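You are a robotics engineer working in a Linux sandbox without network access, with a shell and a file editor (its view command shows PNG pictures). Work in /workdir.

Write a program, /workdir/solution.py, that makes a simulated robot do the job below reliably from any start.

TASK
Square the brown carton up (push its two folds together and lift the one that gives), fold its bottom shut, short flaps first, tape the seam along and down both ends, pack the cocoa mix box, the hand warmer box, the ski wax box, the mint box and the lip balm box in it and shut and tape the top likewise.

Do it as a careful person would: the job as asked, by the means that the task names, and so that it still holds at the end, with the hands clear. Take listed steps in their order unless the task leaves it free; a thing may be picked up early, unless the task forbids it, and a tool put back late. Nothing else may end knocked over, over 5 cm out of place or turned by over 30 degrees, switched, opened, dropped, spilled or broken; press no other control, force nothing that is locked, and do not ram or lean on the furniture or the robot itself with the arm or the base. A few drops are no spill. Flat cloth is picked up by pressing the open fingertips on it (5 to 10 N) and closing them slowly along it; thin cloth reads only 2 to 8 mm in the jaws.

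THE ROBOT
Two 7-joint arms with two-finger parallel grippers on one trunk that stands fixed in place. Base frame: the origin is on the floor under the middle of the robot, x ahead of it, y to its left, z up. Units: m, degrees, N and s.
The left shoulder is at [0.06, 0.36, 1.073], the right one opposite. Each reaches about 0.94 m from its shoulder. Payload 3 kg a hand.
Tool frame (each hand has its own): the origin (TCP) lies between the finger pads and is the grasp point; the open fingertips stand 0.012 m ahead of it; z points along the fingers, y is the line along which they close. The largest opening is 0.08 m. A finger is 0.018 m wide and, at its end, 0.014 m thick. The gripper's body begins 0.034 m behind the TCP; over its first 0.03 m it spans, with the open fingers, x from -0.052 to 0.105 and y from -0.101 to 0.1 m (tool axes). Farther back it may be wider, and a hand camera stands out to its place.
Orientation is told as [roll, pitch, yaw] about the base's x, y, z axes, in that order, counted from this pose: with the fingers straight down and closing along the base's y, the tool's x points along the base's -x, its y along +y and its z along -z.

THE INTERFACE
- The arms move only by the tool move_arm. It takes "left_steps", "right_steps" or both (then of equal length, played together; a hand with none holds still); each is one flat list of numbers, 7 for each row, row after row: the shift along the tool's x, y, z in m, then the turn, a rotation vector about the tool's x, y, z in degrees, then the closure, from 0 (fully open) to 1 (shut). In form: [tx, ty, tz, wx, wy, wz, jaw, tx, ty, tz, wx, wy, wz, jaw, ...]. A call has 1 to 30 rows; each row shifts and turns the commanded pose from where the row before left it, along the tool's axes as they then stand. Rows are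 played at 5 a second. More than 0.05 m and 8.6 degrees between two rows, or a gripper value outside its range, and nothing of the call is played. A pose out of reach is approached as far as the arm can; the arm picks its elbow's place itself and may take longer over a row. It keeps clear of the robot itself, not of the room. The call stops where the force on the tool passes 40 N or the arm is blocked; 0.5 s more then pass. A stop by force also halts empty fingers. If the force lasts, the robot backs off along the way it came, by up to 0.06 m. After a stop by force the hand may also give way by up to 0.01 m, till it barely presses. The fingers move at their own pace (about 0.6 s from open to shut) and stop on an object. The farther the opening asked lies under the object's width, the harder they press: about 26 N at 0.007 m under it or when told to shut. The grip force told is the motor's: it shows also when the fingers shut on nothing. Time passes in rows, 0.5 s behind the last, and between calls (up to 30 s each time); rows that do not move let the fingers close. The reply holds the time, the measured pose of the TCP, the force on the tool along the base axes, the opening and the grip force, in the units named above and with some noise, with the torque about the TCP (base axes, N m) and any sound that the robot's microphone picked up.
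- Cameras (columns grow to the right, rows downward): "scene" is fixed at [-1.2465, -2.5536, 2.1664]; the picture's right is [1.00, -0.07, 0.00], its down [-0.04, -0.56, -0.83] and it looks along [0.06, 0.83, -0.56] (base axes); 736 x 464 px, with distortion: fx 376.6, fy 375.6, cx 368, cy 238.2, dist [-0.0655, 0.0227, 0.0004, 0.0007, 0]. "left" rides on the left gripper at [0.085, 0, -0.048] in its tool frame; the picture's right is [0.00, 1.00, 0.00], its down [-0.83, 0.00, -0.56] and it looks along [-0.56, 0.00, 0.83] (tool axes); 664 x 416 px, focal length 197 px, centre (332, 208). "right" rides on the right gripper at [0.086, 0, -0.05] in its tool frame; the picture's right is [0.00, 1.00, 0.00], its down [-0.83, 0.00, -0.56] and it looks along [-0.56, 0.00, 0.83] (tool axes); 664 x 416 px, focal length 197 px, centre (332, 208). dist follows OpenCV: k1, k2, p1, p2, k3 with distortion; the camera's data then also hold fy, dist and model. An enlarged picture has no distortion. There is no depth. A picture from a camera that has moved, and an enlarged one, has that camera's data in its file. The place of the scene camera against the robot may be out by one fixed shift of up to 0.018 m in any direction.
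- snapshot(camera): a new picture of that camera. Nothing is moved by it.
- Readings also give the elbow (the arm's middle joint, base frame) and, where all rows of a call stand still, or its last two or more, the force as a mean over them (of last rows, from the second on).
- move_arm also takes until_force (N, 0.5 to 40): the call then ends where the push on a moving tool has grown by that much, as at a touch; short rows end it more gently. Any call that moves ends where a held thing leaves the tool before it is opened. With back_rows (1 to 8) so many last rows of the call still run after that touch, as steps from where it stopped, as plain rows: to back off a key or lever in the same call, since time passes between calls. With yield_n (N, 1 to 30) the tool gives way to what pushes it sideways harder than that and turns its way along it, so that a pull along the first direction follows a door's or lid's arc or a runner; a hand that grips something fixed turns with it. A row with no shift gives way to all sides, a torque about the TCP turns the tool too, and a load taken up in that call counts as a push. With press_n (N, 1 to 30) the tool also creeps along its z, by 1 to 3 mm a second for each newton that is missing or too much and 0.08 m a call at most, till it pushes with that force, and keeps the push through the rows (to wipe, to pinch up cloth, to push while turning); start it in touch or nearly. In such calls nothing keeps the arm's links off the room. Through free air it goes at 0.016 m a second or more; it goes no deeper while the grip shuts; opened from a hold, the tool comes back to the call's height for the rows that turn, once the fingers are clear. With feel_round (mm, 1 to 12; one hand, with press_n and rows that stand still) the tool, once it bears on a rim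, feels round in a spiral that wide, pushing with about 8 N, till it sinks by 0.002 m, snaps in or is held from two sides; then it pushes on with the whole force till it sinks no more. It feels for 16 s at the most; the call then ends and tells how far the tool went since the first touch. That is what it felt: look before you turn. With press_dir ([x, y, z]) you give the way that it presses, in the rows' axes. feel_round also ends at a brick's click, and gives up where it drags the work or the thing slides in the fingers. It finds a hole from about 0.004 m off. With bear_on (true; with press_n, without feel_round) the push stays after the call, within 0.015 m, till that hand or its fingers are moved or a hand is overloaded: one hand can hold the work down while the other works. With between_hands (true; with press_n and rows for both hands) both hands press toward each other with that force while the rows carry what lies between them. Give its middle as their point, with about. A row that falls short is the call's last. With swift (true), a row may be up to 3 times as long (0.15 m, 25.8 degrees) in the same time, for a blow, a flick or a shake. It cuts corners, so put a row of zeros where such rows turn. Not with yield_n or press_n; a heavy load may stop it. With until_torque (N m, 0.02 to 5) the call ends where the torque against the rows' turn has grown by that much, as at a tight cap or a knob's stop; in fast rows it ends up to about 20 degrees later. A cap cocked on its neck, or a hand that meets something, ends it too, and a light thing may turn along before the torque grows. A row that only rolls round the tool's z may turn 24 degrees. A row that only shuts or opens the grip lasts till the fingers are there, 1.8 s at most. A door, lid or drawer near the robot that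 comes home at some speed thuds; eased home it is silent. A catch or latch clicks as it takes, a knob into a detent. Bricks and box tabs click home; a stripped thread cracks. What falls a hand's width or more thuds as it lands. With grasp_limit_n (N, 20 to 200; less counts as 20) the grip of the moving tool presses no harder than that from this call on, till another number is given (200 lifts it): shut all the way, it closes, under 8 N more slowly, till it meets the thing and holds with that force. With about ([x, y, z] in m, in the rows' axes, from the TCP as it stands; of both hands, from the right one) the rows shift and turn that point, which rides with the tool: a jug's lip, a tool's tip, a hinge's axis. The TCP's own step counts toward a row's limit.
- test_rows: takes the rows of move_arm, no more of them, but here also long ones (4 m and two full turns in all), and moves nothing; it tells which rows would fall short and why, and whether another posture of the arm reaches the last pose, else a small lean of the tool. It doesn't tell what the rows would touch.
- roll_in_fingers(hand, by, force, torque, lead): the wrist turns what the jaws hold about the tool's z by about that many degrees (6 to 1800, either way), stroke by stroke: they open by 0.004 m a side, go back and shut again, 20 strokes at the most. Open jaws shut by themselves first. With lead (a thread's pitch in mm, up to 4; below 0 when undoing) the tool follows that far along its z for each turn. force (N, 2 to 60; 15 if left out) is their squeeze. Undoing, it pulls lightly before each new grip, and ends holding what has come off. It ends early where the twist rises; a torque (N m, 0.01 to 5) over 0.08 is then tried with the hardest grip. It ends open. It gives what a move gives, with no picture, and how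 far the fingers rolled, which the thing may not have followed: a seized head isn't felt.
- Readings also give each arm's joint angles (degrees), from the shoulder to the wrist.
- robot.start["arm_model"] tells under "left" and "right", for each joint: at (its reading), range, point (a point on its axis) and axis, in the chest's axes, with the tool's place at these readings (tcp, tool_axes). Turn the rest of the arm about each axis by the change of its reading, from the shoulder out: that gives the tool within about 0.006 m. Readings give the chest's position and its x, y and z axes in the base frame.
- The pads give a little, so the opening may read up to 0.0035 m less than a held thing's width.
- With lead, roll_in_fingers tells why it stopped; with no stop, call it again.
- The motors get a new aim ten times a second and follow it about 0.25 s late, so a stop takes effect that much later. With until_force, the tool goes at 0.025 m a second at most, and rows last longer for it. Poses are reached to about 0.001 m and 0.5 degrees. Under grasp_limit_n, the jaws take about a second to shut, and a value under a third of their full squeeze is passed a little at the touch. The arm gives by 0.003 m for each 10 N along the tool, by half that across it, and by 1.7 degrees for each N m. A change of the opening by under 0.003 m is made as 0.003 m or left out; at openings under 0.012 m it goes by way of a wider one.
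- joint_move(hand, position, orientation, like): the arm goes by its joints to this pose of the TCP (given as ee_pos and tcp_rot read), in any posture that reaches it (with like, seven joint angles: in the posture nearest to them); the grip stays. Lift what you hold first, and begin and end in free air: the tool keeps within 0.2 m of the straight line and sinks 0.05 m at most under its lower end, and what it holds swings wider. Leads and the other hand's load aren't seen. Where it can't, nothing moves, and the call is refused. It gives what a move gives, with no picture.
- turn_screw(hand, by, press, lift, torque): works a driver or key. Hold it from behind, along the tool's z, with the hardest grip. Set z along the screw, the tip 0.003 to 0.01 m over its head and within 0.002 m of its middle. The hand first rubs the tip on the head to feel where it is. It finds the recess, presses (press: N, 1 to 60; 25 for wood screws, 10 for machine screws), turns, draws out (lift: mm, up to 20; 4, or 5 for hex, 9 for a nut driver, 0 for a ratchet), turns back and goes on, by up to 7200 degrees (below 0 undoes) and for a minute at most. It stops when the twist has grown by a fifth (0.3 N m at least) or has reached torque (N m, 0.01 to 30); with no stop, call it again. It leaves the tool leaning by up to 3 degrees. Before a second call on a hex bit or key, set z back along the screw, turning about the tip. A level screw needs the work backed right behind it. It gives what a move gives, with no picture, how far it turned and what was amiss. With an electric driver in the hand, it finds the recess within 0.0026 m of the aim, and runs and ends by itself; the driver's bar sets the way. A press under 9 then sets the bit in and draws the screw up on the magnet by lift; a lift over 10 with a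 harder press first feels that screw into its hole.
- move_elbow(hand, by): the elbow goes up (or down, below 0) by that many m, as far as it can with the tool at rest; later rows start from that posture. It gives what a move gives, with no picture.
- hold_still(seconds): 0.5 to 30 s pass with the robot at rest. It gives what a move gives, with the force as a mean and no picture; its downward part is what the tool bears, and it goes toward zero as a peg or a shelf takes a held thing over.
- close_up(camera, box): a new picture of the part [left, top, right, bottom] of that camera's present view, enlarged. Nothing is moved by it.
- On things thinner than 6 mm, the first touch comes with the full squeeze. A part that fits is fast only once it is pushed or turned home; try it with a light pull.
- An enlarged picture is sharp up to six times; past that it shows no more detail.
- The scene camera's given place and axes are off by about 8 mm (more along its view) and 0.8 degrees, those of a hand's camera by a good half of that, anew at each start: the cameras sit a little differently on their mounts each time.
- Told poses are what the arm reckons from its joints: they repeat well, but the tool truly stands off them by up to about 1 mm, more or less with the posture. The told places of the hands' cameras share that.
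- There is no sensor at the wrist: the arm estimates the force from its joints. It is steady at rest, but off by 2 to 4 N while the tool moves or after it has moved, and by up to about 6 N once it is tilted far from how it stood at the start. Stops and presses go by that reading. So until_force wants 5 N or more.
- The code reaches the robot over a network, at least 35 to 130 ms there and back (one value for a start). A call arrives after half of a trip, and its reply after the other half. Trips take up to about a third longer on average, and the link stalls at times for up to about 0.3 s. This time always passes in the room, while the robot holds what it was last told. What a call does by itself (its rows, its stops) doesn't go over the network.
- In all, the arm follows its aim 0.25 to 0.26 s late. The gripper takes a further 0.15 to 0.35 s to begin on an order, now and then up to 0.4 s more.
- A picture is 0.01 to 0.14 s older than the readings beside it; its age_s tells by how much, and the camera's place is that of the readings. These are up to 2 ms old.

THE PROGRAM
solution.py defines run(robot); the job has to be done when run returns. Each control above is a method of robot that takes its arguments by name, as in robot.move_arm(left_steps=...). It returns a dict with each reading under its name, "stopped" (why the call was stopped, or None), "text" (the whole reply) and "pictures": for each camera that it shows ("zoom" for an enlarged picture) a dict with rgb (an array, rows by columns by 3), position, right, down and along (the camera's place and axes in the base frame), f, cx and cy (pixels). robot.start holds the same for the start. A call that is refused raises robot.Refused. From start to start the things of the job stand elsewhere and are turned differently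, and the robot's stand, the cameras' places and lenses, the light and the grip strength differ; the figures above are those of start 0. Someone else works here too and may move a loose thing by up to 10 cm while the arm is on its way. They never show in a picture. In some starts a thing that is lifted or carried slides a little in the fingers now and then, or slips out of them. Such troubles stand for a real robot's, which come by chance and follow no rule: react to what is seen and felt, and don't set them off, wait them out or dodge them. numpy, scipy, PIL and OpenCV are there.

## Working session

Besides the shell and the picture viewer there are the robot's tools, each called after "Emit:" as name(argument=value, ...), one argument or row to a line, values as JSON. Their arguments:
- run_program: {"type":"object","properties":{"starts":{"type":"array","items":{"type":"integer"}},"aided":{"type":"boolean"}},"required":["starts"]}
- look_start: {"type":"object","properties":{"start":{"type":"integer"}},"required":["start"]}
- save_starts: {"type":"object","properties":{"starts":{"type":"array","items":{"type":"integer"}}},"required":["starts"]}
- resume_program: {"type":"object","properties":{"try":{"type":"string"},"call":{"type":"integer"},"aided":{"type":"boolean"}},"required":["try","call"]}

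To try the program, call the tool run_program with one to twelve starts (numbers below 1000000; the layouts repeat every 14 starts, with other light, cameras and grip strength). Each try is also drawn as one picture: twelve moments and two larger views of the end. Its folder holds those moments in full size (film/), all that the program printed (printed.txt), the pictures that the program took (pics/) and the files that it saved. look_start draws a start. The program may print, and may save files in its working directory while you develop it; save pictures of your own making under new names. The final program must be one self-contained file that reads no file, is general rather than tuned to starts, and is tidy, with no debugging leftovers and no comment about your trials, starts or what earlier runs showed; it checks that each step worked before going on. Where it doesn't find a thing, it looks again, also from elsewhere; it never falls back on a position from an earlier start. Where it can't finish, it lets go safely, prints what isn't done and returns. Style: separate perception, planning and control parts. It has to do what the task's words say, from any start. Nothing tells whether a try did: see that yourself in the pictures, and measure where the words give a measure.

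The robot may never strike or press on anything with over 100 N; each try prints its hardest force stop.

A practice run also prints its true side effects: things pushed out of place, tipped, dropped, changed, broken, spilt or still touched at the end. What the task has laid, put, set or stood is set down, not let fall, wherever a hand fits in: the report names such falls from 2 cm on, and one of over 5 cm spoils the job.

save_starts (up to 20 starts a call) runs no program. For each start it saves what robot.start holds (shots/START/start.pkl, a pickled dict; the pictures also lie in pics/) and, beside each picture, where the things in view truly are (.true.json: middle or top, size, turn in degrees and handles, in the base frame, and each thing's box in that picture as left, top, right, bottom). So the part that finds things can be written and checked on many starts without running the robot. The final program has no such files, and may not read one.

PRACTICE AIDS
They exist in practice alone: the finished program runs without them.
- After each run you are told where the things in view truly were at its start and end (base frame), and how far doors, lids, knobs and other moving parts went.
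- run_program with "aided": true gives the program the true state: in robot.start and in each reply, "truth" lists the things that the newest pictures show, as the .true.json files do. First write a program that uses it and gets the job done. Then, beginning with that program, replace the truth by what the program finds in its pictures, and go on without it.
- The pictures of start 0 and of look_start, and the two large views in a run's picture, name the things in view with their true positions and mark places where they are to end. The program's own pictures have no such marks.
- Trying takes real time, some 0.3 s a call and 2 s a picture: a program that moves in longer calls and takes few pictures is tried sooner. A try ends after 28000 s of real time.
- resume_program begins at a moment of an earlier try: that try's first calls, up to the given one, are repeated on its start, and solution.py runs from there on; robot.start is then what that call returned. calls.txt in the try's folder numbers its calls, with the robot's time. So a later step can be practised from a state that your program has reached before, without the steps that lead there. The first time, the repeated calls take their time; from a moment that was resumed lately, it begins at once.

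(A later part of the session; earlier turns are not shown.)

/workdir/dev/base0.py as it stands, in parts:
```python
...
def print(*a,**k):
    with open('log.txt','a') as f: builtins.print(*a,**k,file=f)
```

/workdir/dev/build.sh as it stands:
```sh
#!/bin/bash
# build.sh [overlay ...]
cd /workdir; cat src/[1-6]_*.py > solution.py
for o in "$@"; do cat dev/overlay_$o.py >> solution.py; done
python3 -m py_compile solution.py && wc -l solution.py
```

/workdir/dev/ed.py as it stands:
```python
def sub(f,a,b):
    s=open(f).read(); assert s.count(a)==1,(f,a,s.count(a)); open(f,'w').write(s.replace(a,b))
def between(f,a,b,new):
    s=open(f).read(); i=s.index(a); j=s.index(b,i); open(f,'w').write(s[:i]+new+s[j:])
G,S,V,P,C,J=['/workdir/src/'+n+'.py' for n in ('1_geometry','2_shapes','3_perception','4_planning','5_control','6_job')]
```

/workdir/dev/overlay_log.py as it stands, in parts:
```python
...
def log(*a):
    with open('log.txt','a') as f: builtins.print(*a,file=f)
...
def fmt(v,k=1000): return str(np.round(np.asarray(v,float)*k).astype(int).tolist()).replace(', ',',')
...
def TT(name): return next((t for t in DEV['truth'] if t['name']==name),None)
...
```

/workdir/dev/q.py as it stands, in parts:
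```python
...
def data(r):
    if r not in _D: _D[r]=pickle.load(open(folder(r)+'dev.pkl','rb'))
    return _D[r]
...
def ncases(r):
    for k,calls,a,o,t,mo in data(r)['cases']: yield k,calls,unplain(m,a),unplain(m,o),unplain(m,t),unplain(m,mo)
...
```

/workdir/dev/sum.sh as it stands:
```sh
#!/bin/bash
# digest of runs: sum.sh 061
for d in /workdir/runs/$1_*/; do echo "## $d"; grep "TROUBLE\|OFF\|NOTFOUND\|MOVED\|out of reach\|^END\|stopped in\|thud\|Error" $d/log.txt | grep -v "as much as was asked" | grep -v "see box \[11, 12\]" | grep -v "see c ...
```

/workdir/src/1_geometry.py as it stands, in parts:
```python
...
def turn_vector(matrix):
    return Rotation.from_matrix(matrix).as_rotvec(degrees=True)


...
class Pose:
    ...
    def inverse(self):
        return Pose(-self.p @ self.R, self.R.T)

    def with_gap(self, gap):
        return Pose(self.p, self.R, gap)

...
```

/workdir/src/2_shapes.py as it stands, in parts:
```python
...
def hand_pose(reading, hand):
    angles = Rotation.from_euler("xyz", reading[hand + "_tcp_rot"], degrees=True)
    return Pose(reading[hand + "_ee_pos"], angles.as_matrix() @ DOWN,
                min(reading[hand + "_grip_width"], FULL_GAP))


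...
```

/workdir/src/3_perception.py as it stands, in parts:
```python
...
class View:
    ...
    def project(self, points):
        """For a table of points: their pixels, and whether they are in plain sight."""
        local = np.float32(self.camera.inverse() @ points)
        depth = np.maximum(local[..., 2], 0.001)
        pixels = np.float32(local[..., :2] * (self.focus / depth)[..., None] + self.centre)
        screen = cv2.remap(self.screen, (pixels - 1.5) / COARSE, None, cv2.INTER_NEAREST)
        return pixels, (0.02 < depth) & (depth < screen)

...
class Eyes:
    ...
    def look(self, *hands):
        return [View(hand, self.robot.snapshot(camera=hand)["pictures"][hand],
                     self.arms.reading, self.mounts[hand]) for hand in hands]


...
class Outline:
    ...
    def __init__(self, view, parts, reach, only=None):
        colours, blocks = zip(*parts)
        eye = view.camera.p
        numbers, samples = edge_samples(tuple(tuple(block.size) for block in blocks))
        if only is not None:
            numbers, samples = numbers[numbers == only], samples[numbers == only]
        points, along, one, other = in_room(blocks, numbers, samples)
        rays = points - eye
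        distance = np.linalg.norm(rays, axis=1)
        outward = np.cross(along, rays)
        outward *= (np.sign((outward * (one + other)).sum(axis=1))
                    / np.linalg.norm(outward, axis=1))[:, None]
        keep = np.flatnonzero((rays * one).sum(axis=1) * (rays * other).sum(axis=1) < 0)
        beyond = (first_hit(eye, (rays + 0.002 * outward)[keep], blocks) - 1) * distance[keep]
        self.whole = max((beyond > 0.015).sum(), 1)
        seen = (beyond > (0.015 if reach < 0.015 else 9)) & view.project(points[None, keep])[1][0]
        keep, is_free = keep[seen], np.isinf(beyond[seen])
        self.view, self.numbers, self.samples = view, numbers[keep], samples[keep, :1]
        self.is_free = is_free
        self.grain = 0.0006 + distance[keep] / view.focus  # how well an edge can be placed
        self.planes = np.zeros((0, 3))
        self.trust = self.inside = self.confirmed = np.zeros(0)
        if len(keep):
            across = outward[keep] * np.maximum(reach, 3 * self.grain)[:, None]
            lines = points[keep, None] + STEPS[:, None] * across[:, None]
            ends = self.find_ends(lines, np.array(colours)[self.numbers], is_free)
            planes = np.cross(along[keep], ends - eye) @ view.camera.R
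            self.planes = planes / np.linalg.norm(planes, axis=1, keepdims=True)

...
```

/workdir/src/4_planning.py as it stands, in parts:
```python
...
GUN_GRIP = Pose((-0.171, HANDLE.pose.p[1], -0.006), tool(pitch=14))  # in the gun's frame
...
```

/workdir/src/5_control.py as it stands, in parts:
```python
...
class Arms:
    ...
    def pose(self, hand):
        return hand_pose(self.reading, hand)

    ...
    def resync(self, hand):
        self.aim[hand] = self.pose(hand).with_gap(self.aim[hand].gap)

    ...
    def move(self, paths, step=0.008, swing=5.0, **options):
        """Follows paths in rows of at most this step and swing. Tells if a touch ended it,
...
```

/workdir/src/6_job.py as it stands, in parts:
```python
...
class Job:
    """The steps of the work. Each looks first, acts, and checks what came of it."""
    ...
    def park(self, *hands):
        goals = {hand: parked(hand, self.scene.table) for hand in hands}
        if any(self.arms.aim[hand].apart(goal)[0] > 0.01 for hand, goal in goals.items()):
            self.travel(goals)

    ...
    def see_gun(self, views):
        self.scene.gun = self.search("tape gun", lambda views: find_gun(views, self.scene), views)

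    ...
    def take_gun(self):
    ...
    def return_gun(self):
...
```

```bash
cd /workdir; dev/sum.sh 063 175 | sed 's/ q\[[^]]*\]//g' | grep -v "see gun.*None\|the commanded pose is now the measured one$" | head -90
```

```text
## /workdir/runs/063_start10/
  113 t269.5 tape>take_gun r[720,-519,758]F[1,-1,4]w28 bB86 fB86 [679,18,866]165/90 stops so far: 1, the hardest at 40 N stopped in row 13 (right hand
TROUBLE tape the bottom stopped in row 13 (right hand): the force on the tool passed its limit at 40 N (the readings are from after the stop); the commanded pose is now the me
   see held [144]: tape gun[792,-96,961] yaw171.0 tilt89 ag0.68 moved[-2,-1,3][0,-1,0] OFF[2,2,0]-10 fl0  
   see box [273]: ski wax box[610,-31,760] yaw-168.6 tilt0 ag0.83 MOVED 0.009 0 OFF[-4,1,-1]-2 fl0  
  282 t612.3 take_box>take_hold r[570,-366,809]F[-1,-1,-1]w39 bT-72 [682,17,792]-16/90 stops so far: 1, the hardest at 40 N stopped in row 5 (right
   see held [373]: tape gun[802,-96,888] yaw165.9 tilt90 ag0.66 moved[-3,-1,1][0,0,0] OFF[1,2,1]-9 fl0  
TROUBLE tape the top the tape was not heard to go on all the way
   see held [439]: tape gun[803,-98,888] yaw-169.4 tilt88 ag0.77 moved[-3,-1,3][0,-2,0] OFF[0,-1,2]18 fl0  
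TROUBLE tape the top the tape was not heard to go on all the way
  502 t1076.3 tape_far_wall>guide r[782,-242,1087]F[1,-4,0]w0  [689,16,792]-14/90 heard: thud stops so far: 1, the hardest at 40 N stopped in row 4 (rig
   see gun [509, 510]: tape gun[941,-164,768] yaw106.7 tilt0 ag0.77 MOVED 0.384 106  
  519 t1103.9 approach>travel r[853,-327,913]F[0,-2,0]w48  [689,16,792]-14/90 right hand out of reach, : row 14 (row 14: the arm is stretched; short by 
TROUBLE tape the top the right arm cannot reach a pose
  521 t1106.1 _logged_recover>recover r[851,-327,942]F[-2,-1,-1]w48  [689,16,792]-14/90 right hand out of reach, : row 1 (row 1: the arm is stretched; s
TROUBLE recover the right arm cannot reach a pose
  523 t1108.4 _logged_recover>recover r[849,-327,961]F[0,-1,0]w48  [689,16,792]-14/90 right hand out of reach, : row 1 (row 1: the arm is stretched; sh
TROUBLE recover the right arm cannot reach a pose
  525 t1110.7 _logged_recover>recover r[846,-327,981]F[1,0,0]w48  [689,16,792]-14/90 right hand out of reach, : row 1 (row 1: the arm is stretched; sho
TROUBLE recover the right arm cannot reach a pose
  527 t1113.3 _logged_recover>recover r[844,-327,1000]F[0,-2,0]w48  [689,16,792]-14/90 right hand out of reach, : row 1 (row 1: the arm is stretched; s
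TROUBLE recover the right arm cannot reach a pose
END call 527 t 1113.3 real 1842 cpu 41
## /workdir/runs/063_start11/
  220 t502.3 shift>lay_box_down r[821,-251,785]F[-1,0,0]w40 bT19 [667,3,807]-10/95 the right forearm leant on something, up to 42 N hardest press of 
  226 t512.0 recover>lay_box_down r[820,-251,781]F[0,1,-1]w40 bT28 [663,-3,811]-9/97 the right forearm leant on something, up to 42 N hardest press of
   see carton [237, 238]: standing[591,-121,739] yaw2.9 skew0.1 [1,39,1,-1,90,90,90,90] ag0.87 MOVED 0.093 18  
   see box [314]: ski wax box[612,-29,754] yaw-168.3 tilt2 ag0.90 MOVED 0.008 2 OFF[-4,-1,-7]-1 fl0  
   see held [324]: mint box[626,-25,936] yaw-168.5 tilt29 ag0.96 moved[-1,0,-3][0,-1,0] OFF[-1,0,-4]0 fl0  
   see box [330]: mint box[616,-27,781] yaw-168.8 tilt0 ag0.92 OFF[-4,-1,-6]-2 fl0  
   see box [347]: lip balm box[616,-27,804] yaw-169.9 tilt0 ag0.84 OFF[-5,0,-6]-2 fl0  
END call 385 t 850.8 real 1223 cpu 39
## /workdir/runs/063_start4/
   see held [138]: tape gun[802,-104,958] yaw-168.6 tilt88 ag0.82 moved[0,-1,5][0,-2,0] OFF[0,0,0]9 fl0  
   see box [255]: hand warmer box[698,-82,808] yaw11.1 tilt3 ag0.76 OFF[0,0,7]-1 fl0  
   see box [271]: ski wax box[621,-32,760] yaw-169.6 tilt0 ag0.98 OFF[-5,-1,-1]-1 fl0  
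   see held [357]: tape gun[799,-107,886] yaw-173.4 tilt88 ag0.85 moved[-1,-2,6][-1,-3,-1] OFF[1,1,-1]5 fl0  
TROUBLE tape the top the tape was not heard to go on all the way
   see held [425]: tape gun[803,-106,883] yaw-168.6 tilt87 ag0.84 moved[0,-2,5][0,-3,-1] OFF[1,-1,0]15 fl0  
TROUBLE tape the top the tape was not heard to go on all the way
   see held [491]: tape gun[806,-105,885] yaw-161.7 tilt87 ag0.84 moved[-2,-2,7][-1,-3,-1] OFF[1,0,0]8 fl0  
TROUBLE tape the top the tape was not heard to go on all the way
  524 t1121.0 return_gun>travel r[757,-539,840]F[0,0,-1]w0  [691,13,792]-13/90 stopped in row 19 (right hand): the held thing left the tool; the comman
   see gun [531, 532]: tape gun[931,-611,768] yaw-17.4 tilt0 ag0.97 MOVED 0.016 5  
END call 534 t 1137.3 real 1948 cpu 37
## /workdir/runs/063_start5/
TROUBLE make room for the carton the mint box cannot be handled where it lies
   see carton [142, 143]: standing[673,-65,740] yaw-13.5 skew0.1 [40,40,84,86,0,0,0,0] ag0.84 MOVED 0.009 1  
   see gun [167]: tape gun[862,-581,769] yaw3.9 tilt0 ag0.81 OFF[5,2,0]-0 fl0  
   see held [179]: tape gun[794,-97,960] yaw176.4 tilt89 ag0.82 moved[0,-3,3][0,-1,-1] OFF[0,0,0]7 fl0  
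   see gun [226]: tape gun[865,-580,769] yaw3.2 tilt0 ag0.78 OFF[6,3,0]0 fl0  
   see gun [387]: tape gun[865,-581,769] yaw3.2 tilt0 ag0.81 OFF[6,2,0]0 fl0  
   see held [399]: tape gun[795,-105,885] yaw-166.9 tilt87 ag0.88 moved[-1,-3,6][-1,-3,-1] OFF[1,3,1]5 fl0  
TROUBLE tape the top the tape was not heard to go on all the way
   see gun [438]: tape gun[866,-590,769] yaw0.2 tilt0 ag0.76 MOVED 0.010 3 OFF[7,3,0]0 fl0  
   see gun [455]: tape gun[865,-591,769] yaw-0.2 tilt0 ag0.83 OFF[6,1,0]-0 fl0  
   see held [467]: tape gun[796,-103,887] yaw-168.5 tilt87 ag0.87 moved[0,-3,6][-1,-3,-1] OFF[2,2,0]9 fl0  
TROUBLE tape the top the tape was not heard to go on all the way
   see gun [506]: tape gun[870,-590,769] yaw0.9 tilt0 ag0.80 OFF[6,1,0]-0 fl0  
   see gun [523]: tape gun[870,-590,769] yaw0.9 tilt0 ag0.80 OFF[6,1,0]-0 fl0  
   see held [535]: tape gun[801,-102,886] yaw-169.1 tilt88 ag0.86 moved[-1,-3,6][-1,-3,-1] OFF[1,2,0]6 fl0  
TROUBLE tape the top the tape was not heard to go on all the way
   see gun [576]: tape gun[875,-587,769] yaw2.2 tilt0 ag0.78 OFF[6,3,0]0 fl0  
   see carton [578, 579]: standing[673,-58,740] yaw-10.5 skew-0.1 [85,85,82,82,90,90,90,90] ag0.87 MOVED 0.009 4  
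   see gun [607]: tape gun[875,-587,769] yaw2.2 tilt0 ag0.80 OFF[6,3,0]0 fl0  
TROUBLE tape the top the tape was not heard to go on all the way
   see gun [660]: tape gun[871,-605,769] yaw-3.4 tilt0 ag0.75 MOVED 0.018 6 OFF[3,5,0]1 fl0  
END call 669 t 1391.1 real 2454 cpu 50
## /workdir/runs/063_start7/
   see held [151]: tape gun[792,-104,961] yaw178.5 tilt89 ag0.66 moved[-1,-1,5][0,-1,0] OFF[0,1,0]-5 fl0  
  152 t342.9 tape_far_wall>guide r[852,-103,1086]F[-2,0,-8]w0 bB86 fB86 l wall88 [675,10,866]165/90 heard: thud stopped in row 5 (right hand): the held t
TROUBLE recover the tape gun is not seen
   see carton [174, 175]: standing[653,-62,740] yaw-15.7 skew0.1 [42,39,89,69,0,0,0,0] ag0.74 OFF[1,1,0]0 fl16  
TROUBLE recover the tape gun is not seen
   see carton [191, 192]: standing[653,-62,740] yaw-15.7 skew0.2 [42,39,89,69,0,0,0,0] ag0.74 OFF[0,1,0]-0 fl17  
TROUBLE recover the tape gun is not seen
TROUBLE recover the tape gun is not seen
   see carton [225, 226]: standing[653,-62,740] yaw-15.7 skew0.0 [42,39,88,69,0,0,0,0] ag0.76 OFF[1,1,0]0 fl17  
TROUBLE recover the tape gun is not seen
   see carton [242, 243]: standing[653,-62,740] yaw-15.7 skew0.2 [42,39,88,69,0,0,0,0] ag0.75 OFF[0,1,0]-0 fl17  
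TROUBLE recover the tape gun is not seen
   see carton [259, 260]: standing[653,-62,740] yaw-15.7 skew0.1 [42,39,89,69,0,0,0,0] ag0.76 OFF[0,1,0]-0 fl17  
TROUBLE recover the tape gun is not seen
END call 274 t 511.1 real 684 cpu 100
## /workdir/runs/063_start8/
   see gun [123]: tape gun[890,-545,769] yaw2.1 tilt0 ag0.83 OFF[4,2,0]0 fl0  
   see box [265]: ski wax box[608,-37,761] yaw-168.8 tilt0 ag0.87 MOVED 0.009 1 OFF[-7,0,0]0 fl0  
  348 t775.5 tape>travel r[726,-428,950]F[-1,-4,-1]w0 bT87 fT87 l wall88 [682,8,792]-16/90 stopped in row 11 (right hand): the held thing left the tool
   see gun [357, 358]: tape gun[781,-538,769] yaw-86.4 tilt0 ag0.83 MOVED 0.112 89  
   see held [380]: tape gun[800,-108,885] yaw-164.5 tilt87 ag0.80 moved[-1,-2,6][0,-3,-1] OFF[1,1,1]7 fl0  
```

```bash
cd /workdir; for s in 4 5 7 8 10 11; do echo "## $s"; awk '/^== tape/{printf "\n%s %s: ",$4,$6} /heard:/{n=$1; sub(/.*heard: /,""); gsub(/rip/,"r"); gsub(/snap/,"S"); gsub(/, /,""); printf "%s:%s ",n,$0} /left the tool/&&/^  [0-9]/{printf "%s:LOST ",$1}' runs/063_start$s/log.txt; echo; done
```

```text
## 4

bottom 116,: 150:r 151:r 156:r 157:rrr 161:rrrr 162:r 168:r 170:S 
top 335,: 364:r 365:Sr 366:r 371:r 372:rrr 376:rrrr 382:r 383:r 384:Sr 385:S 
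top 404,: 432:r 433:Sr 434:r 438:r 439:rrr 443:rrrr 449:r 450:rSr 451:r 452:S 
top 469,: 499:r 500:Sr 501:r 505:r 506:rrr 510:rrrr 511:r 517:rSr 519:S 524:LOST 
## 5

bottom 143,: 194:r 195:r 200:r 201:rrr 205:rrrr 206:r 211:r 213:S 
top 377,: 408:r 410:Srr 414:r 415:rrr 419:rrrr 420:r 426:rSr 428:S 
top 445,: 476:r 477:Sr 478:r 483:r 484:rrr 488:rrrr 489:r 494:r 495:Sr 496:S 
top 513,: 545:r 546:Sr 547:r 552:r 553:rrr 557:rrrr 558:r 564:rSr 565:r 566:S 
top 583,: 629:r 630:Sr 631:r 636:r 637:rr 641:rrrrr 642:r 648:rSr 650:S 
## 7

bottom 129,: 152:thud stopped in row 5 (right hand): the held thing left the tool; the commanded pose is now the measured one 
## 8

bottom 113,: 145:r 146:r 151:r 152:rrr 156:rrrr 157:r 164:r 166:S 
top 328,: 348:LOST 
top 358,: 387:r 388:Sr 389:r 390:r 395:rrr 399:rrrr 405:r 406:rSr 408:S 413:LOST 
top 423,: 452:r 453:Sr 454:r 458:r 459:rrr 463:rrrr 469:r 470:rSr 472:S 477:LOST 
## 10

bottom 99,: 
bottom 122,: 153:r stops so far: 1the hardest at 40 N 154:rr stops so far: 1the hardest at 40 N 158:r stops so far: 1the hardest at 40 N 159:rrr stops so far: 1the hardest at 40 N 163:rrrr stops so far: 1the hardest at 40 N 168:r stops so far: 1the hardest at 40 N 169:r stops so far: 1the hardest at 40 N 171:S stops so far: 1the hardest at 40 N 282:LOST 
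top 351,: 379:r stops so far: 1the hardest at 40 N 381:Sr stops so far: 1the hardest at 40 N 386:r stops so far: 1the hardest at 40 N 387:rrr stops so far: 1the hardest at 40 N 391:rrrr stops so far: 1the hardest at 40 N 397:r stops so far: 1the hardest at 40 N 398:rSr stops so far: 1the hardest at 40 N 400:S stops so far: 1the hardest at 40 N 
top 417,: 445:r stops so far: 1the hardest at 40 N 446:Sr stops so far: 1the hardest at 40 N 447:r stops so far: 1the hardest at 40 N 451:r stops so far: 1the hardest at 40 N 452:rrr stops so far: 1the hardest at 40 N 456:rrrr stops so far: 1the hardest at 40 N 461:r stops so far: 1the hardest at 40 N 462:rSr stops so far: 1the hardest at 40 N 464:S stops so far: 1the hardest at 40 N 
top 481,: 502:thud stops so far: 1the hardest at 40 N stopped in row 4 (right hand): the held thing left the tool; the commanded pose is now the measured one 
top 510,: 
## 11

bottom 113,: 148:r 149:r 154:r 155:rrr 159:rrrr 160:r 166:r 167:S 
top 377,: 
```

```bash
cd /workdir; ls runs/063_start5/film; sed -n '/== tape the top/,$p' runs/063_start5/log.txt | sed -n '24,56p' | sed 's/ q\[[^]]*\]//g' | cut -c1-130; tail -25 runs/063_start11/log.txt | cut -c1-150 | grep -v "^    "
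```

```text
00_0s.png
01_55s.png
02_97s.png
03_165s.png
04_230s.png
05_328s.png
06_458s.png
07_636s.png
08_830s.png
09_1025s.png
10_1198s.png
11_1391s.png
  401 t849.5 press_roller>press r[864,-109,947]F[2,-1,-6]w22  [677,13,792]-16/90
  402 t850.9 press_roller>press r[862,-108,947]F[2,-3,-6]w22  [677,13,792]-16/90
  403 t852.2 press_roller>press r[860,-108,947]F[2,-3,-6]w22  [677,13,792]-16/90
  404 t853.5 press_roller>press r[858,-108,946]F[3,-1,-5]w22  [677,13,792]-16/90
  405 t855.1 press_roller>press r[856,-107,947]F[3,-1,-5]w22  [677,13,792]-16/90
  406 t856.4 press_roller>press r[854,-106,947]F[2,-2,-6]w22  [677,13,792]-16/90
  407 t858.0 press_roller>press r[853,-106,947]F[4,-3,-5]w22  [677,13,792]-16/90
  408 t859.3 press_roller>press r[852,-106,947]F[5,-2,-6]w22  [677,13,792]-16/90 heard: rip
  409 t860.5 tape_far_wall>guide r[851,-106,952]F[6,-2,-6]w22  [677,13,792]-16/90
  410 t862.8 tape_far_wall>guide r[850,-105,995]F[4,-3,-6]w22  [677,13,792]-16/90 heard: snap, rip, rip
  411 t867.4 tape_seam>guide r[781,-86,1035]F[2,0,-6]w22  [677,13,792]-16/90
  412 t868.7 press_roller>press r[781,-86,1033]F[2,-1,-6]w22  [677,13,792]-16/90
  413 t870.1 press_roller>press r[780,-86,1031]F[2,0,-6]w22  [677,13,792]-16/90
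  414 t871.4 press_roller>press r[782,-85,1030]F[4,-2,-2]w22  [677,13,792]-16/90 heard: rip
  415 t876.1 tape_seam>guide r[673,-56,1031]F[2,-1,1]w22  [677,13,792]-16/90 heard: rip, rip, rip
  416 t877.8 tape>tape_seam l[575,-38,902]F[-3,0,-1]w55  [677,13,792]-16/90
  417 t884.3 tape>tape_seam l[672,-10,877]F[-2,1,2]w79  [677,13,792]-16/90
  418 t885.9 tape>tape_seam l[671,-10,860]F[-6,1,16]w79  [677,13,792]-16/90
  419 t892.4 tape_seam>guide r[480,-3,1009]F[2,-1,-2]w22  [677,13,792]-16/90 heard: rip, rip, rip, rip
  420 t898.6 tape_seam>guide r[372,26,879]F[2,-2,-4]w22  [677,13,792]-16/90 heard: rip
  421 t900.0 press_roller>press r[373,26,879]F[1,-2,-4]w22  [677,13,792]-16/90
  422 t901.3 press_roller>press r[375,25,879]F[-1,0,-6]w22  [677,13,792]-16/90
  423 t902.7 press_roller>press r[376,25,879]F[-4,0,-5]w22  [678,13,792]-15/90
  424 t904.0 press_roller>press r[376,24,879]F[-6,0,-6]w22  [678,13,792]-15/90
  425 t905.4 press_roller>press r[377,25,879]F[-8,1,-5]w22  [679,13,792]-15/90
  426 t907.9 tape_near_wall>guide r[379,24,835]F[-11,2,-5]w22  [680,13,792]-15/90 heard: rip, snap, rip
  427 t911.9 tape_near_wall>guide r[436,9,948]F[3,-1,-6]w24  [681,13,792]-15/90
  428 t917.6 tape_near_wall>guide r[726,-329,1105]F[2,0,-5]w24  [680,13,792]-15/90 heard: snap
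  429 t919.4 attempt>tape l[679,19,931]F[-3,-2,1]w79  [680,13,792]-15/90
TROUBLE tape the top the tape was not heard to go on all the way
== recover (call 429)
  430 t920.4 is_holding>wait   [680,13,792]-15/90
  431 t921.8 _logged_recover>recover l[679,18,952]F[-3,0,0]w79  [680,13,792]-15/90
  File "solution.py", line 580, in best_of
  File "solution.py", line 749, in candidates
  File "solution.py", line 727, in with_flaps
  File "solution.py", line 728, in <lambda>
  File "solution.py", line 721, in support
  File "solution.py", line 471, in __init__
  File "solution.py", line 406, in project
cv2.error: OpenCV(4.12.0) /io/opencv/modules/imgproc/src/imgwarp.cpp:1703: error: (-215:Assertion failed) !_map1.empty() in function 'remap'


END call 385 t 850.8 real 1223 cpu 39
```

```bash
cd /workdir; python3 - <<'EOF'
import cv2
im=cv2.imread('runs/063_start5/film.png'); print(im.shape)
h=im.shape[0]
cv2.imwrite('v/a.png',im[int(h*0.6):])
EOF
ls runs/063_start5 | grep -v "^s[0-9]"; ls runs/063_start5/pics | head -5;  ls runs/063_start5/pics | wc -l
```

```text
(1000, 1280, 3)
calls.txt
dev.pkl
film
film.png
log.txt
pics
printed.txt
solution.py
000_left.json
000_left.png
000_right.json
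000_right.png
000_scene.json
272
```

View /workdir/v/a.png

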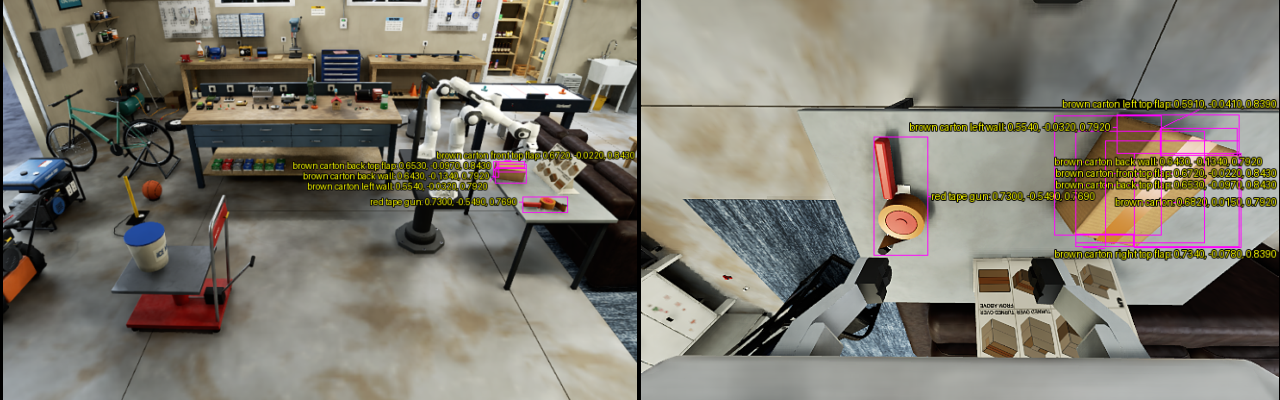

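```bash
cd /workdir/dev; python3 - <<'EOF'
from q import *
for r in ['62_1','62_2','62_3','62_9','63_4','63_5','63_7','63_8','63_10','63_11']:
    out=[]
    for k,calls,a,o,t,mo in ncases(r):
        if k=='held' and isinstance(o,Gun):
            s=next(s for s in data(r)['shots'] if s['call']==calls[-1]); R=s['reading']; H=hand_pose(R,'right')
            g=o.pose.inverse()@H
            out.append(f"{R['right_grasp_force']:.0f}N w{R['right_grip_width']*1000:.1f} {np.round(g.p*1000).astype(int)} p{np.round(turn_vector(GUN_GRIP.R.T@g.R))[1]:.0f}")
    print(r,' | '.join(out))
EOF
cd ..; grep -h -B3 "held thing left" runs/063_start{4,7,8,10}/log.txt | grep -v "TROUBLE\|^--" | sed 's/stops so far.*N//; s/; the comm.*//; s/ l wall88//' | cut -c1-170
```

```text
62_1 42N w22.0 [-173   33   -9] p2
62_2 44N w22.0 [-169   33  -12] p2 | 44N w22.0 [-169   33  -10] p2
62_3 20N w22.0 [-171   33   -8] p3 | 20N w22.0 [-172   33  -11] p2 | 20N w22.0 [-171   33   -9] p3
62_9 34N w22.1 [-171   33  -11] p1
63_4 33N w22.0 [-172   33   -8] p2 | 33N w22.0 [-171   33   -8] p3 | 34N w22.0 [-172   33   -6] p3 | 33N w22.1 [-170   33   -8] p3
63_5 27N w22.0 [-172   33   -7] p1 | 27N w22.0 [-171   33   -7] p3 | 27N w22.0 [-172   33   -6] p3 | 27N w22.0 [-171   33   -7] p3 | 27N w22.0 [-171   33   -7] p1
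63_7 41N w22.0 [-171   33  -11] p1
63_8 34N w22.0 [-170   33  -10] p2 | 34N w22.0 [-171   33   -8] p3 | 34N w22.0 [-170   33   -8] p2
63_10 28N w22.1 [-170   33  -11] p1 | 28N w22.1 [-169   33  -10] p0 | 28N w22.1 [-169   33   -5] p2
63_11 40N w22.0 [-172   33  -10] p2
  521 t1113.9 is_holding>wait   [691,13,792]-13/90
  522 t1115.3 _logged_recover>recover l[690,18,953]F[-2,0,0]w80 q[-32,76,79,90,-40,57,-63]  [691,13,792]-13/90
  523 t1116.8 _logged_recover>recover l[690,18,1045]F[-2,-1,1]w80 q[-33,71,85,86,-36,64,-61]  [691,13,792]-13/90
  524 t1121.0 return_gun>travel r[757,-539,840]F[0,0,-1]w0 q[-24,43,10,95,-5,33,2]  [691,13,792]-13/90 stopped in row 19 (right hand): the held thing left the tool
  149 t338.4 tape>travel r[721,-329,1181]F[0,-1,-12]w22 q[-10,17,-5,98,79,85,65]  [675,10,866]165/90
  150 t340.8 tape_far_wall>guide r[841,-102,1128]F[-4,-2,-13]w22 q[7,41,1,69,83,65,78]  [675,10,866]165/90
   see held [151]: tape gun[792,-104,961] yaw178.5 tilt89 ag0.66 moved[-1,-1,5][0,-1,0] OFF[0,1,0]-5 fl0  
  152 t342.9 tape_far_wall>guide r[852,-103,1086]F[-2,0,-8]w0 q[6,47,2,66,84,67,80] bB86 fB86 [675,10,866]165/90 heard: thud stopped in row 5 (right hand): the held thing
  345 t769.8 is_holding>wait  [682,8,792]-16/90
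  346 t771.4 take_gun>take_hold r[725,-516,804]F[-1,-2,-4]w22 q[1,42,-14,104,30,24,-36] [682,8,792]-16/90
  347 t772.2 attempt>tape l[593,-45,859]F[2,1,14]w54 q[56,36,-26,109,-91,0,115] [682,8,792]-16/90
  348 t775.5 tape>travel r[726,-428,950]F[-1,-4,-1]w0 q[-7,27,-7,103,54,55,1] bT87 fT87 [682,8,792]-16/90 stopped in row 11 (right hand): the held thing left the tool
  410 t900.2 is_holding>wait  [684,8,792]-16/90
  411 t901.6 _logged_recover>recover l[685,12,951]F[-2,-1,-2]w80 q[-32,74,77,90,-36,56,-66] [684,8,792]-16/90
  412 t903.2 _logged_recover>recover l[684,13,1045]F[-1,0,-1]w80 q[-32,68,83,87,-33,63,-63] [684,8,792]-16/90
  413 t906.2 return_gun>travel r[725,-443,930]F[0,-2,2]w0 q[-24,29,12,104,40,47,-1] [684,8,792]-16/90 stopped in row 13 (right hand): the held thing left the tool
  474 t1033.7 is_holding>wait  [686,9,792]-15/90
  475 t1035.0 _logged_recover>recover l[686,13,953]F[-1,-1,-2]w80 q[-32,76,80,89,-40,57,-64] [686,9,792]-15/90
  476 t1036.6 _logged_recover>recover l[686,13,1045]F[-1,-1,-2]w80 q[-32,71,86,86,-36,64,-61] [686,9,792]-15/90
  477 t1040.5 return_gun>travel r[725,-481,868]F[1,-3,0]w0 q[-45,40,35,106,-5,32,4] [686,9,792]-15/90 stopped in row 17 (right hand): the held thing left the tool
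  279 t607.5 pack>take_box r[571,-367,760]F[-2,1,1]w68 q[21,33,-23,139,-30,-6,-118] bT-72 fT-74 [682,17,792]-16/90 
  280 t609.8 take_hold>grip r[571,-367,759]F[-3,0,2]w45 q[21,33,-23,139,-30,-6,-118] bT-72 fT-74 [682,17,792]-16/90 
  281 t610.9 is_holding>wait  bT-72 fT-74 [682,17,792]-16/90 
  282 t612.3 take_box>take_hold r[570,-366,809]F[-1,-1,-1]w39 q[19,23,-22,142,-31,1,-119] bT-72 [682,17,792]-16/90  stopped in row 5 (right hand): the held thing left the
  499 t1069.2 take_gun>take_hold r[733,-515,804]F[0,-3,-4]w22 q[2,43,-16,102,32,25,-37]  [688,16,792]-14/90 
  500 t1069.9 attempt>tape l[597,-39,859]F[-2,4,11]w55 q[35,33,-2,110,-96,11,111]  [688,16,792]-14/90 
  501 t1074.7 tape>travel r[738,-322,1106]F[0,-2,-6]w22 q[-11,24,-3,98,80,82,59]  [688,16,792]-14/90 
  502 t1076.3 tape_far_wall>guide r[782,-242,1087]F[1,-4,0]w0 q[-5,30,1,90,82,75,63]  [689,16,792]-14/90 heard: thud  stopped in row 4 (right hand): the held thing left t
```

```bash
cd /workdir; for d in runs/06[23]_start*; do echo -n "$d: "; grep "see held" $d/log.txt | grep -v "tape gun" | sed 's/.*moved//; s/ OFF.*//; s/ *$//' | tr '\n' ' '; echo; done; cat dev/overlay_exp.py | head -30; cd dev; python3 - <<'EOF'
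from q import *
s=next(s for s in data('63_7')['shots'] if s['call']>=159)
for s in data('63_7')['shots']:
    if 152<s['call']<175: print(s['call'],s['hand'],[{k:v for k,v in t.items() if k in('centre','yaw','tilt','handles')} for t in s['truth'] if 'gun' in t['name']])
EOF
```

```text
runs/062_start1: [2,-6,-1][-3,9,-7] [-2,-1,-4][1,1,0] [-1,0,-4][0,2,0] [1,0,-3][0,-1,0] [0,0,-1][0,-1,0] [1,-1,-4][0,-1,0] [1,1,-2][1,-1,0] [1,0,-3][0,-1,0] [0,0,-2][0,-1,0] [-1,1,-3][0,-1,0] [1,-1,-2][0,-1,0] 
runs/062_start2: [-3,0,-1][0,0,0] [3,-2,4][0,-4,-1] [-1,0,0][0,0,1] [-1,0,-1][0,-1,-1] [0,0,0][0,0,0] [-1,0,0][0,-1,0] [-1,-1,-1][0,-1,0] [0,0,0][0,-1,0] [-1,0,-1][0,-1,0] 
runs/062_start3: [-1,0,-1][0,0,1] [-2,0,-2][0,0,0] [-2,0,-1][0,-1,-1] [0,0,1][0,0,0] [1,0,-1][0,0,0] [-1,0,-1][0,-2,0] [0,0,-2][1,-1,0] [3,-1,1][-1,-5,-3] 
runs/062_start9: [-1,0,-1][0,0,0] [0,1,0][0,0,-1] [0,0,0][0,-1,0] [-1,0,0][0,0,0] [0,0,0][0,-1,0] [0,1,-2][0,-1,-1] [1,0,0][0,-1,1] [-1,0,-1][0,0,0] [0,0,-1][0,-1,1] 
runs/063_start10: [0,0,-2][1,1,0] [-1,0,-1][0,-1,-1] [-2,1,0][0,0,0] [-1,0,2][0,2,0] [-2,0,1][1,-1,0] [0,0,-1][0,-1,1] 
runs/063_start11: [1,2,-5][1,6,3] [7,4,-2][-1,5,8] [-7,0,0][0,2,1] [-1,0,1][1,0,0] [1,-4,-1][0,0,-7] [1,0,-2][-1,-2,-1] [0,-1,0][-1,0,0] [1,-1,-2][0,-1,0] [-1,0,-3][0,-1,0] [2,0,-3][0,-1,0] 
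runs/063_start4: [-1,0,2][1,-1,0] [-1,1,0][0,0,0] [0,0,-1][1,-2,0] [0,1,-7][0,0,1] [0,0,-1][0,0,1] [-2,-1,0][0,-1,1] [1,0,-1][0,0,0] 
runs/063_start5: [-2,1,1][-1,1,4] [1,-1,-3][0,0,0] [-6,0,-2][1,-1,-5] [1,0,-2][0,-1,0] [0,1,-1][0,0,0] [1,1,0][0,1,0] [0,0,-1][0,0,1] [2,0,-1][0,-1,0] 
runs/063_start7: [0,0,0][0,-1,0] [-1,0,-2][0,1,0] [0,-1,-3][0,0,0] 
runs/063_start8: [1,1,-1][1,0,-2] [-2,0,-1][0,1,0] [-1,1,-1][0,-2,0] [0,1,-3][0,0,0] [0,0,-1][0,1,0] [-1,0,1][0,-1,0] [2,0,0][0,-1,1] 


def exp_square(self):
    arms=self.arms
    paths=self.approach_carton(squaring_start)
    arms.move(part(paths,0,1),0.012)
    arms.move({"right":paths["right"][1:]},0.02,until_force=8)
    (over,back,leave),squared=squaring(self.scene.carton,arms.aim["left"],arms.pose("right"))
    log('PROBE aim',fmt(arms.aim['left'].p),fmt(arms.aim['right'].p))
    for k in range(len(over['left'])):
        try: arms.move({h:[p[k]]*3 for h,p in over.items()},0.012,8)
        except Trouble: raise SystemExit
        log('PROBE',k,fmt(arms.force('left'),1),fmt(arms.force('right'),1),'dl',fmt(arms.pose('left').p-arms.aim['left'].p),'dr',fmt(arms.pose('right').p-arms.aim['right'].p),brief())
    raise SystemExit
Job.square=exp_square
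157 left []
158 right []
159 left []
160 right []
162 left []
163 right []
165 left []
166 right []
168 left [{'centre': [0.93, -0.316, 0.767], 'yaw': 134.0, 'tilt': 176, 'handles': [[0.982, -0.395, 0.761]]}]
169 right [{'centre': [0.93, -0.316, 0.767], 'yaw': 134.0, 'tilt': 176, 'handles': [[0.982, -0.395, 0.761]]}]
171 left [{'centre': [0.93, -0.316, 0.767], 'yaw': 134.0, 'tilt': 176, 'handles': [[0.982, -0.395, 0.761]]}]
172 right [{'centre': [0.93, -0.316, 0.767], 'yaw': 134.0, 'tilt': 176, 'handles': [[0.982, -0.395, 0.761]]}]
174 left []
```

```bash
cd /workdir; cat > dev/overlay_exp.py <<'EOF'


def exp_carry(s):
    arms=s.arms; s.park('left')
    for trial in range(8):
        s.take_gun()
        base=arms.aim['right']
        try:
            for leg in range(8):
                step=0.036 if trial%2==0 else 0.012
                arms.move({'right':[base+(0,0.04*(leg%2==0),0.10*(leg%2==0))]},step)
                t=TT('red tape gun')
                if t: log('PROBE',trial,leg,fmt(arms.pose('right').inverse()@t['centre']),t['tilt'],f"w{arms.pose('right').gap*1000:.1f}")
            s.return_gun()
        except Trouble as t:
            log('PROBE lost',trial,leg,t,TT('red tape gun')); s.held=None; arms.resync('right')
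            arms.move({'right':[arms.aim['right'].with_gap(0.08)+0.05*Z]}); s.see_gun(s.eyes.look('right'))
    raise SystemExit
_st=Job.steps
Job.steps=lambda s: _st(s)[:1]+[('exp',lambda: exp_carry(s))]
EOF
python3 - <<'EOF'
import sys; sys.path.insert(0,'/workdir/dev')
from ed import *
sub(V,"""view.project(points[None, keep])[1][0]""","""view.project(points[None])[1][0, keep]""")
EOF
dev/build.sh log check exp
```

```text
2212 solution.py
```

Emit:
run_program(
  starts=[8,5,7],
  aided=true,
)

```text
start 8: the program ran to its end; ended at 340 s after 210 calls; force stops 0; side effects: none; picture: runs/064_start8/film.png
truly, at the start (base frame, m): cocoa mix box middle [0.772, 0.151, 0.758], turned -81.0 degrees; brown carton inside top [0.705, -0.045, 0.818], turned -90.0 degrees; hand warmer box middle [0.749, 0.282, 0.758], turned -86.0 degrees; ski wax box middle [0.61, 0.178, 0.754], turned -111.0 degrees; mint box middle [0.69, -0.38, 0.752], turned 4.0 degrees; lip balm box middle [0.832, -0.359, 0.751], turned 32.0 degrees; brown carton back bottom flap middle [0.661, -0.195, 0.751], turned to 0.0 degrees (shut 90.0, open 0.0); brown carton left bottom flap middle [0.665, -0.01, 0.748], turned to 0.0 degrees (shut 90.0, open 0.0); brown carton back wall middle [0.75, -0.195, 0.751], turned to 178.0 degrees (shut 90.0, open 0.0); red tape gun middle [0.743, -0.501, 0.769], turned 2.0 degrees; brown carton front bottom flap middle [0.661, -0.045, 0.742], turned to 0.0 degrees (shut 90.0, open 0.0); brown carton left wall middle [0.75, -0.01, 0.748], turned to 2.0 degrees (shut 90.0, open 0.0); brown carton back top flap middle [0.839, -0.195, 0.751], turned to 0.0 degrees (shut 90.0, open 0.0)
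truly, at the end (base frame, m): brown carton middle [0.75, -0.045, 0.742], turned -90.0 degrees; cocoa mix box middle [0.772, 0.151, 0.758], turned -81.0 degrees; brown carton inside top [0.705, -0.045, 0.818], turned -90.0 degrees; hand warmer box middle [0.749, 0.282, 0.758], turned -86.0 degrees; ski wax box middle [0.61, 0.178, 0.754], turned -111.0 degrees; mint box middle [0.69, -0.38, 0.752], turned 4.0 degrees; lip balm box middle [0.832, -0.359, 0.751], turned 32.0 degrees; red tape gun middle [0.763, -0.494, 0.769], turned 2.0 degrees; brown carton right wall middle [0.75, -0.231, 0.744], turned to 2.0 degrees (shut 90.0, open 0.0); brown carton right bottom flap middle [0.665, -0.23, 0.744], turned to -0.0 degrees (shut 90.0, open 0.0); brown carton right top flap middle [0.835, -0.23, 0.744], turned to -0.0 degrees (shut 90.0, open 0.0); brown carton back wall middle [0.75, -0.195, 0.751], turned to 178.0 degrees (shut 90.0, open 0.0); brown carton back bottom flap middle [0.661, -0.195, 0.751], turned to 0.0 degrees (shut 90.0, open 0.0); brown carton back top flap middle [0.839, -0.195, 0.751], turned to 0.0 degrees (shut 90.0, open 0.0)
truly, parts that move: brown carton back bottom flap turns from 90 (shut) to 0 (open) degrees: 0 at the start, 0 to 0 on the way, 0 at the end; brown carton left bottom flap turns from 90 (shut) to 0 (open) degrees: 0 at the start, 0 to 0 on the way, 0 at the end; brown carton back wall turns from 90 (shut) to 0 (open) degrees: 178 at the start, 178 to 178 on the way, 178 at the end; brown carton front bottom flap turns from 90 (shut) to 0 (open) degrees: 0 at the start, 0 to 0 on the way, 0 at the end; brown carton left wall turns from 90 (shut) to 0 (open) degrees: 2 at the start, 2 to 2 on the way, 2 at the end; brown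 carton back top flap turns from 90 (shut) to 0 (open) degrees: 0 at the start, 0 to 0 on the way, 0 at the end; brown carton left top flap turns from 90 (shut) to 0 (open) degrees: 0 at the start, 0 to 0 on the way, 0 at the end; brown carton front top flap turns from 90 (shut) to 0 (open) degrees: 0 at the start, 0 to 0 on the way, 0 at the end

start 5: the program ran to its end; ended at 334 s after 209 calls; force stops 0; side effects: none; picture: runs/064_start5/film.png
truly, at the start (base frame, m): brown carton middle [0.722, -0.046, 0.742], turned -89.0 degrees; cocoa mix box middle [0.803, 0.141, 0.758], turned 126.0 degrees; brown carton inside top [0.678, -0.047, 0.818], turned -89.0 degrees; hand warmer box middle [0.748, 0.326, 0.758], turned 120.0 degrees; ski wax box middle [0.673, 0.176, 0.754], turned -122.0 degrees; mint box middle [0.762, -0.386, 0.752], turned -169.0 degrees; lip balm box middle [0.857, -0.359, 0.751], turned 71.0 degrees; brown carton back bottom flap middle [0.637, -0.198, 0.751], turned to 0.0 degrees (shut 90.0, open 0.0); brown carton back wall middle [0.725, -0.196, 0.751], turned to 178.0 degrees (shut 90.0, open 0.0); brown carton back top flap middle [0.814, -0.194, 0.751], turned to 0.0 degrees (shut 90.0, open 0.0); brown carton front bottom flap middle [0.634, -0.048, 0.742], turned to 0.0 degrees (shut 90.0, open 0.0); brown carton left bottom flap middle [0.637, -0.013, 0.748], turned to 0.0 degrees (shut 90.0, open 0.0); brown carton left wall middle [0.722, -0.011, 0.748], turned to 2.0 degrees (shut 90.0, open 0.0); brown carton left top flap middle [0.807, -0.01, 0.748], turned to 0.0 degrees (shut 90.0, open 0.0); brown carton front top flap middle [0.811, -0.045, 0.742], turned to 0.0 degrees (shut 90.0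, open 0.0); red tape gun middle [0.712, -0.542, 0.769], turned 4.0 degrees
truly, at the end (base frame, m): brown carton middle [0.722, -0.046, 0.742], turned -89.0 degrees; cocoa mix box middle [0.803, 0.141, 0.758], turned 126.0 degrees; brown carton inside top [0.678, -0.047, 0.818], turned -89.0 degrees; hand warmer box middle [0.748, 0.326, 0.758], turned 120.0 degrees; ski wax box middle [0.673, 0.176, 0.754], turned -122.0 degrees; mint box middle [0.762, -0.386, 0.752], turned -169.0 degrees; lip balm box middle [0.857, -0.359, 0.751], turned 71.0 degrees; red tape gun middle [0.746, -0.536, 0.769], turned 3.0 degrees; brown carton right wall middle [0.726, -0.232, 0.744], turned to 2.0 degrees (shut 90.0, open 0.0); brown carton right top flap middle [0.811, -0.23, 0.744], turned to -0.0 degrees (shut 90.0, open 0.0); brown carton back wall middle [0.725, -0.196, 0.751], turned to 178.0 degrees (shut 90.0, open 0.0); brown carton back bottom flap middle [0.637, -0.198, 0.751], turned to 0.0 degrees (shut 90.0, open 0.0); brown carton back top flap middle [0.814, -0.194, 0.751], turned to 0.0 degrees (shut 90.0, open 0.0); brown carton left bottom flap middle [0.637, -0.013, 0.748], turned to 0.0 degrees (shut 90.0, open 0.0)
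truly, parts that move: brown carton back bottom flap turns from 90 (shut) to 0 (open) degrees: 0 at the start, 0 to 0 on the way, 0 at the end; brown carton back wall turns from 90 (shut) to 0 (open) degrees: 178 at the start, 178 to 178 on the way, 178 at the end; brown carton back top flap turns from 90 (shut) to 0 (open) degrees: 0 at the start, 0 to 0 on the way, 0 at the end; brown carton front bottom flap turns from 90 (shut) to 0 (open) degrees: 0 at the start, 0 to 0 on the way, 0 at the end; brown carton left bottom flap turns from 90 (shut) to 0 (open) degrees: 0 at the start, 0 to 0 on the way, 0 at the end; brown carton left wall turns from 90 (shut) to 0 (open) degrees: 2 at the start, 2 to 2 on the way, 2 at the end; brown carton left top flap turns from 90 (shut) to 0 (open) degrees: 0 at the start, 0 to 0 on the way, 0 at the end; brown carton front top flap turns from 90 (shut) to 0 (open) degrees: 0 at the start, 0 to 0 on the way, 0 at the end

start 7: the program ran to its end; ended at 324 s after 202 calls; force stops 0; side effects: none; picture: runs/064_start7/film.png
truly, at the start (base frame, m): cocoa mix box middle [0.813, 0.282, 0.758], turned -103.0 degrees; brown carton inside top [0.666, 0.018, 0.818], turned -108.0 degrees; hand warmer box middle [0.639, 0.277, 0.758], turned -156.0 degrees; ski wax box middle [0.701, 0.181, 0.754], turned 1.0 degrees; mint box middle [0.604, -0.312, 0.752], turned 21.0 degrees; lip balm box middle [0.898, -0.24, 0.751], turned -64.0 degrees; brown carton back wall middle [0.661, -0.138, 0.751], turned to 178.0 degrees (shut 90.0, open 0.0); brown carton left bottom flap middle [0.638, 0.064, 0.748], turned to 0.0 degrees (shut 90.0, open 0.0); brown carton back bottom flap middle [0.577, -0.111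, 0.751], turned to 0.0 degrees (shut 90.0, open 0.0); brown carton right bottom flap middle [0.57, -0.145, 0.744], turned to -0.0 degrees (shut 90.0, open 0.0); brown carton back top flap middle [0.746, -0.166, 0.751], turned to 0.0 degrees (shut 90.0, open 0.0); brown carton front bottom flap middle [0.624, 0.032, 0.742], turned to 0.0 degrees (shut 90.0, open 0.0); brown carton left wall middle [0.719, 0.037, 0.748], turned to 2.0 degrees (shut 90.0, open 0.0); brown carton front top flap middle [0.793, -0.024, 0.742], turned to 0.0 degrees (shut 90.0, open 0.0); brown carton left top flap middle [0.8, 0.011, 0.748], turned to 0.0 degrees (shut 90.0, open 0.0); red tape gun middle [0.744, -0.477, 0.769], turned -12.0 degrees
truly, at the end (base frame, m): brown carton middle [0.708, 0.004, 0.742], turned -108.0 degrees; cocoa mix box middle [0.813, 0.282, 0.758], turned -103.0 degrees; brown carton inside top [0.666, 0.018, 0.818], turned -108.0 degrees; hand warmer box middle [0.639, 0.277, 0.758], turned -156.0 degrees; ski wax box middle [0.701, 0.181, 0.754], turned 1.0 degrees; mint box middle [0.604, -0.312, 0.752], turned 21.0 degrees; lip balm box middle [0.898, -0.24, 0.751], turned -64.0 degrees; red tape gun middle [0.756, -0.469, 0.769], turned -12.0 degrees; brown carton right top flap middle [0.731, -0.198, 0.744], turned to -0.0 degrees (shut 90.0, open 0.0); brown carton back top flap middle [0.746, -0.166, 0.751], turned to 0.0 degrees (shut 90.0, open 0.0); brown carton back wall middle [0.661, -0.138, 0.751], turned to 178.0 degrees (shut 90.0, open 0.0); brown carton left bottom flap middle [0.638, 0.064, 0.748], turned to 0.0 degrees (shut 90.0, open 0.0); brown carton back bottom flap middle [0.577, -0.111, 0.751], turned to 0.0 degrees (shut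 90.0, open 0.0); brown carton front bottom flap middle [0.624, 0.032, 0.742], turned to 0.0 degrees (shut 90.0, open 0.0); brown carton left wall middle [0.719, 0.037, 0.748], turned to 2.0 degrees (shut 90.0, open 0.0)
truly, parts that move: brown carton back wall turns from 90 (shut) to 0 (open) degrees: 178 at the start, 178 to 178 on the way, 178 at the end; brown carton left bottom flap turns from 90 (shut) to 0 (open) degrees: 0 at the start, 0 to 0 on the way, 0 at the end; brown carton back bottom flap turns from 90 (shut) to 0 (open) degrees: 0 at the start, 0 to 0 on the way, 0 at the end; brown carton right bottom flap turns from 90 (shut) to 0 (open) degrees: -0 at the start, -0 to -0 on the way, -0 at the end; brown carton back top flap turns from 90 (shut) to 0 (open) degrees: 0 at the start, 0 to 0 on the way, 0 at the end; brown carton front bottom flap turns from 90 (shut) to 0 (open) degrees: 0 at the start, 0 to 0 on the way, 0 at the end; brown carton left wall turns from 90 (shut) to 0 (open) degrees: 2 at the start, 2 to 2 on the way, 2 at the end; brown carton front top flap turns from 90 (shut) to 0 (open) degrees: 0 at the start, 0 to 0 on the way, 0 at the end
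```

```bash
cd /workdir; for s in 8 5 7; do echo "## $s"; grep "PROBE" runs/064_start$s/log.txt | grep "lost\|PROBE [0-3] [07] " | cut -c1-110; done; sed -n '/== exp/,$p' runs/064_start8/log.txt | sed 's/ q\[[^]]*\]//g' | cut -c1-80 | sed -n 2,16p
```

```text
## 8
PROBE 0 0 [-31,18,-5] 2 w22.0
PROBE 0 7 [-31,17,-4] 2 w22.0
PROBE 1 0 [-30,17,-2] 1 w22.0
PROBE 1 7 [-31,17,-1] 1 w22.0
PROBE 2 0 [-30,17,-5] 2 w22.0
PROBE 2 7 [-31,17,-4] 2 w22.0
PROBE 3 0 [-30,17,-5] 2 w22.0
PROBE 3 7 [-30,17,-4] 2 w22.0
## 5
PROBE 0 0 [-30,16,-4] 2 w22.0
PROBE 0 7 [-30,16,-4] 2 w22.0
PROBE 1 0 [-30,17,-5] 2 w22.0
PROBE 1 7 [-30,17,-5] 2 w22.0
PROBE 2 0 [-30,16,-4] 2 w22.0
PROBE 2 7 [-30,17,-4] 2 w22.0
PROBE 3 0 [-30,16,-5] 2 w22.0
PROBE 3 7 [-31,17,-4] 2 w22.0
## 7
PROBE 0 0 [-30,17,-4] 2 w22.0
PROBE lost 0 3 stopped in row 3 (right hand): the held thing left the tool; the commanded pose is now the meas
PROBE 1 0 [-31,18,-5] 2 w22.0
PROBE 1 7 [-30,17,-5] 2 w22.0
PROBE 2 0 [-31,17,-4] 2 w22.0
PROBE 2 7 [-31,17,-4] 2 w22.0
PROBE 3 0 [-31,17,-5] 2 w22.0
PROBE 3 7 [-31,17,-4] 2 w22.0
```

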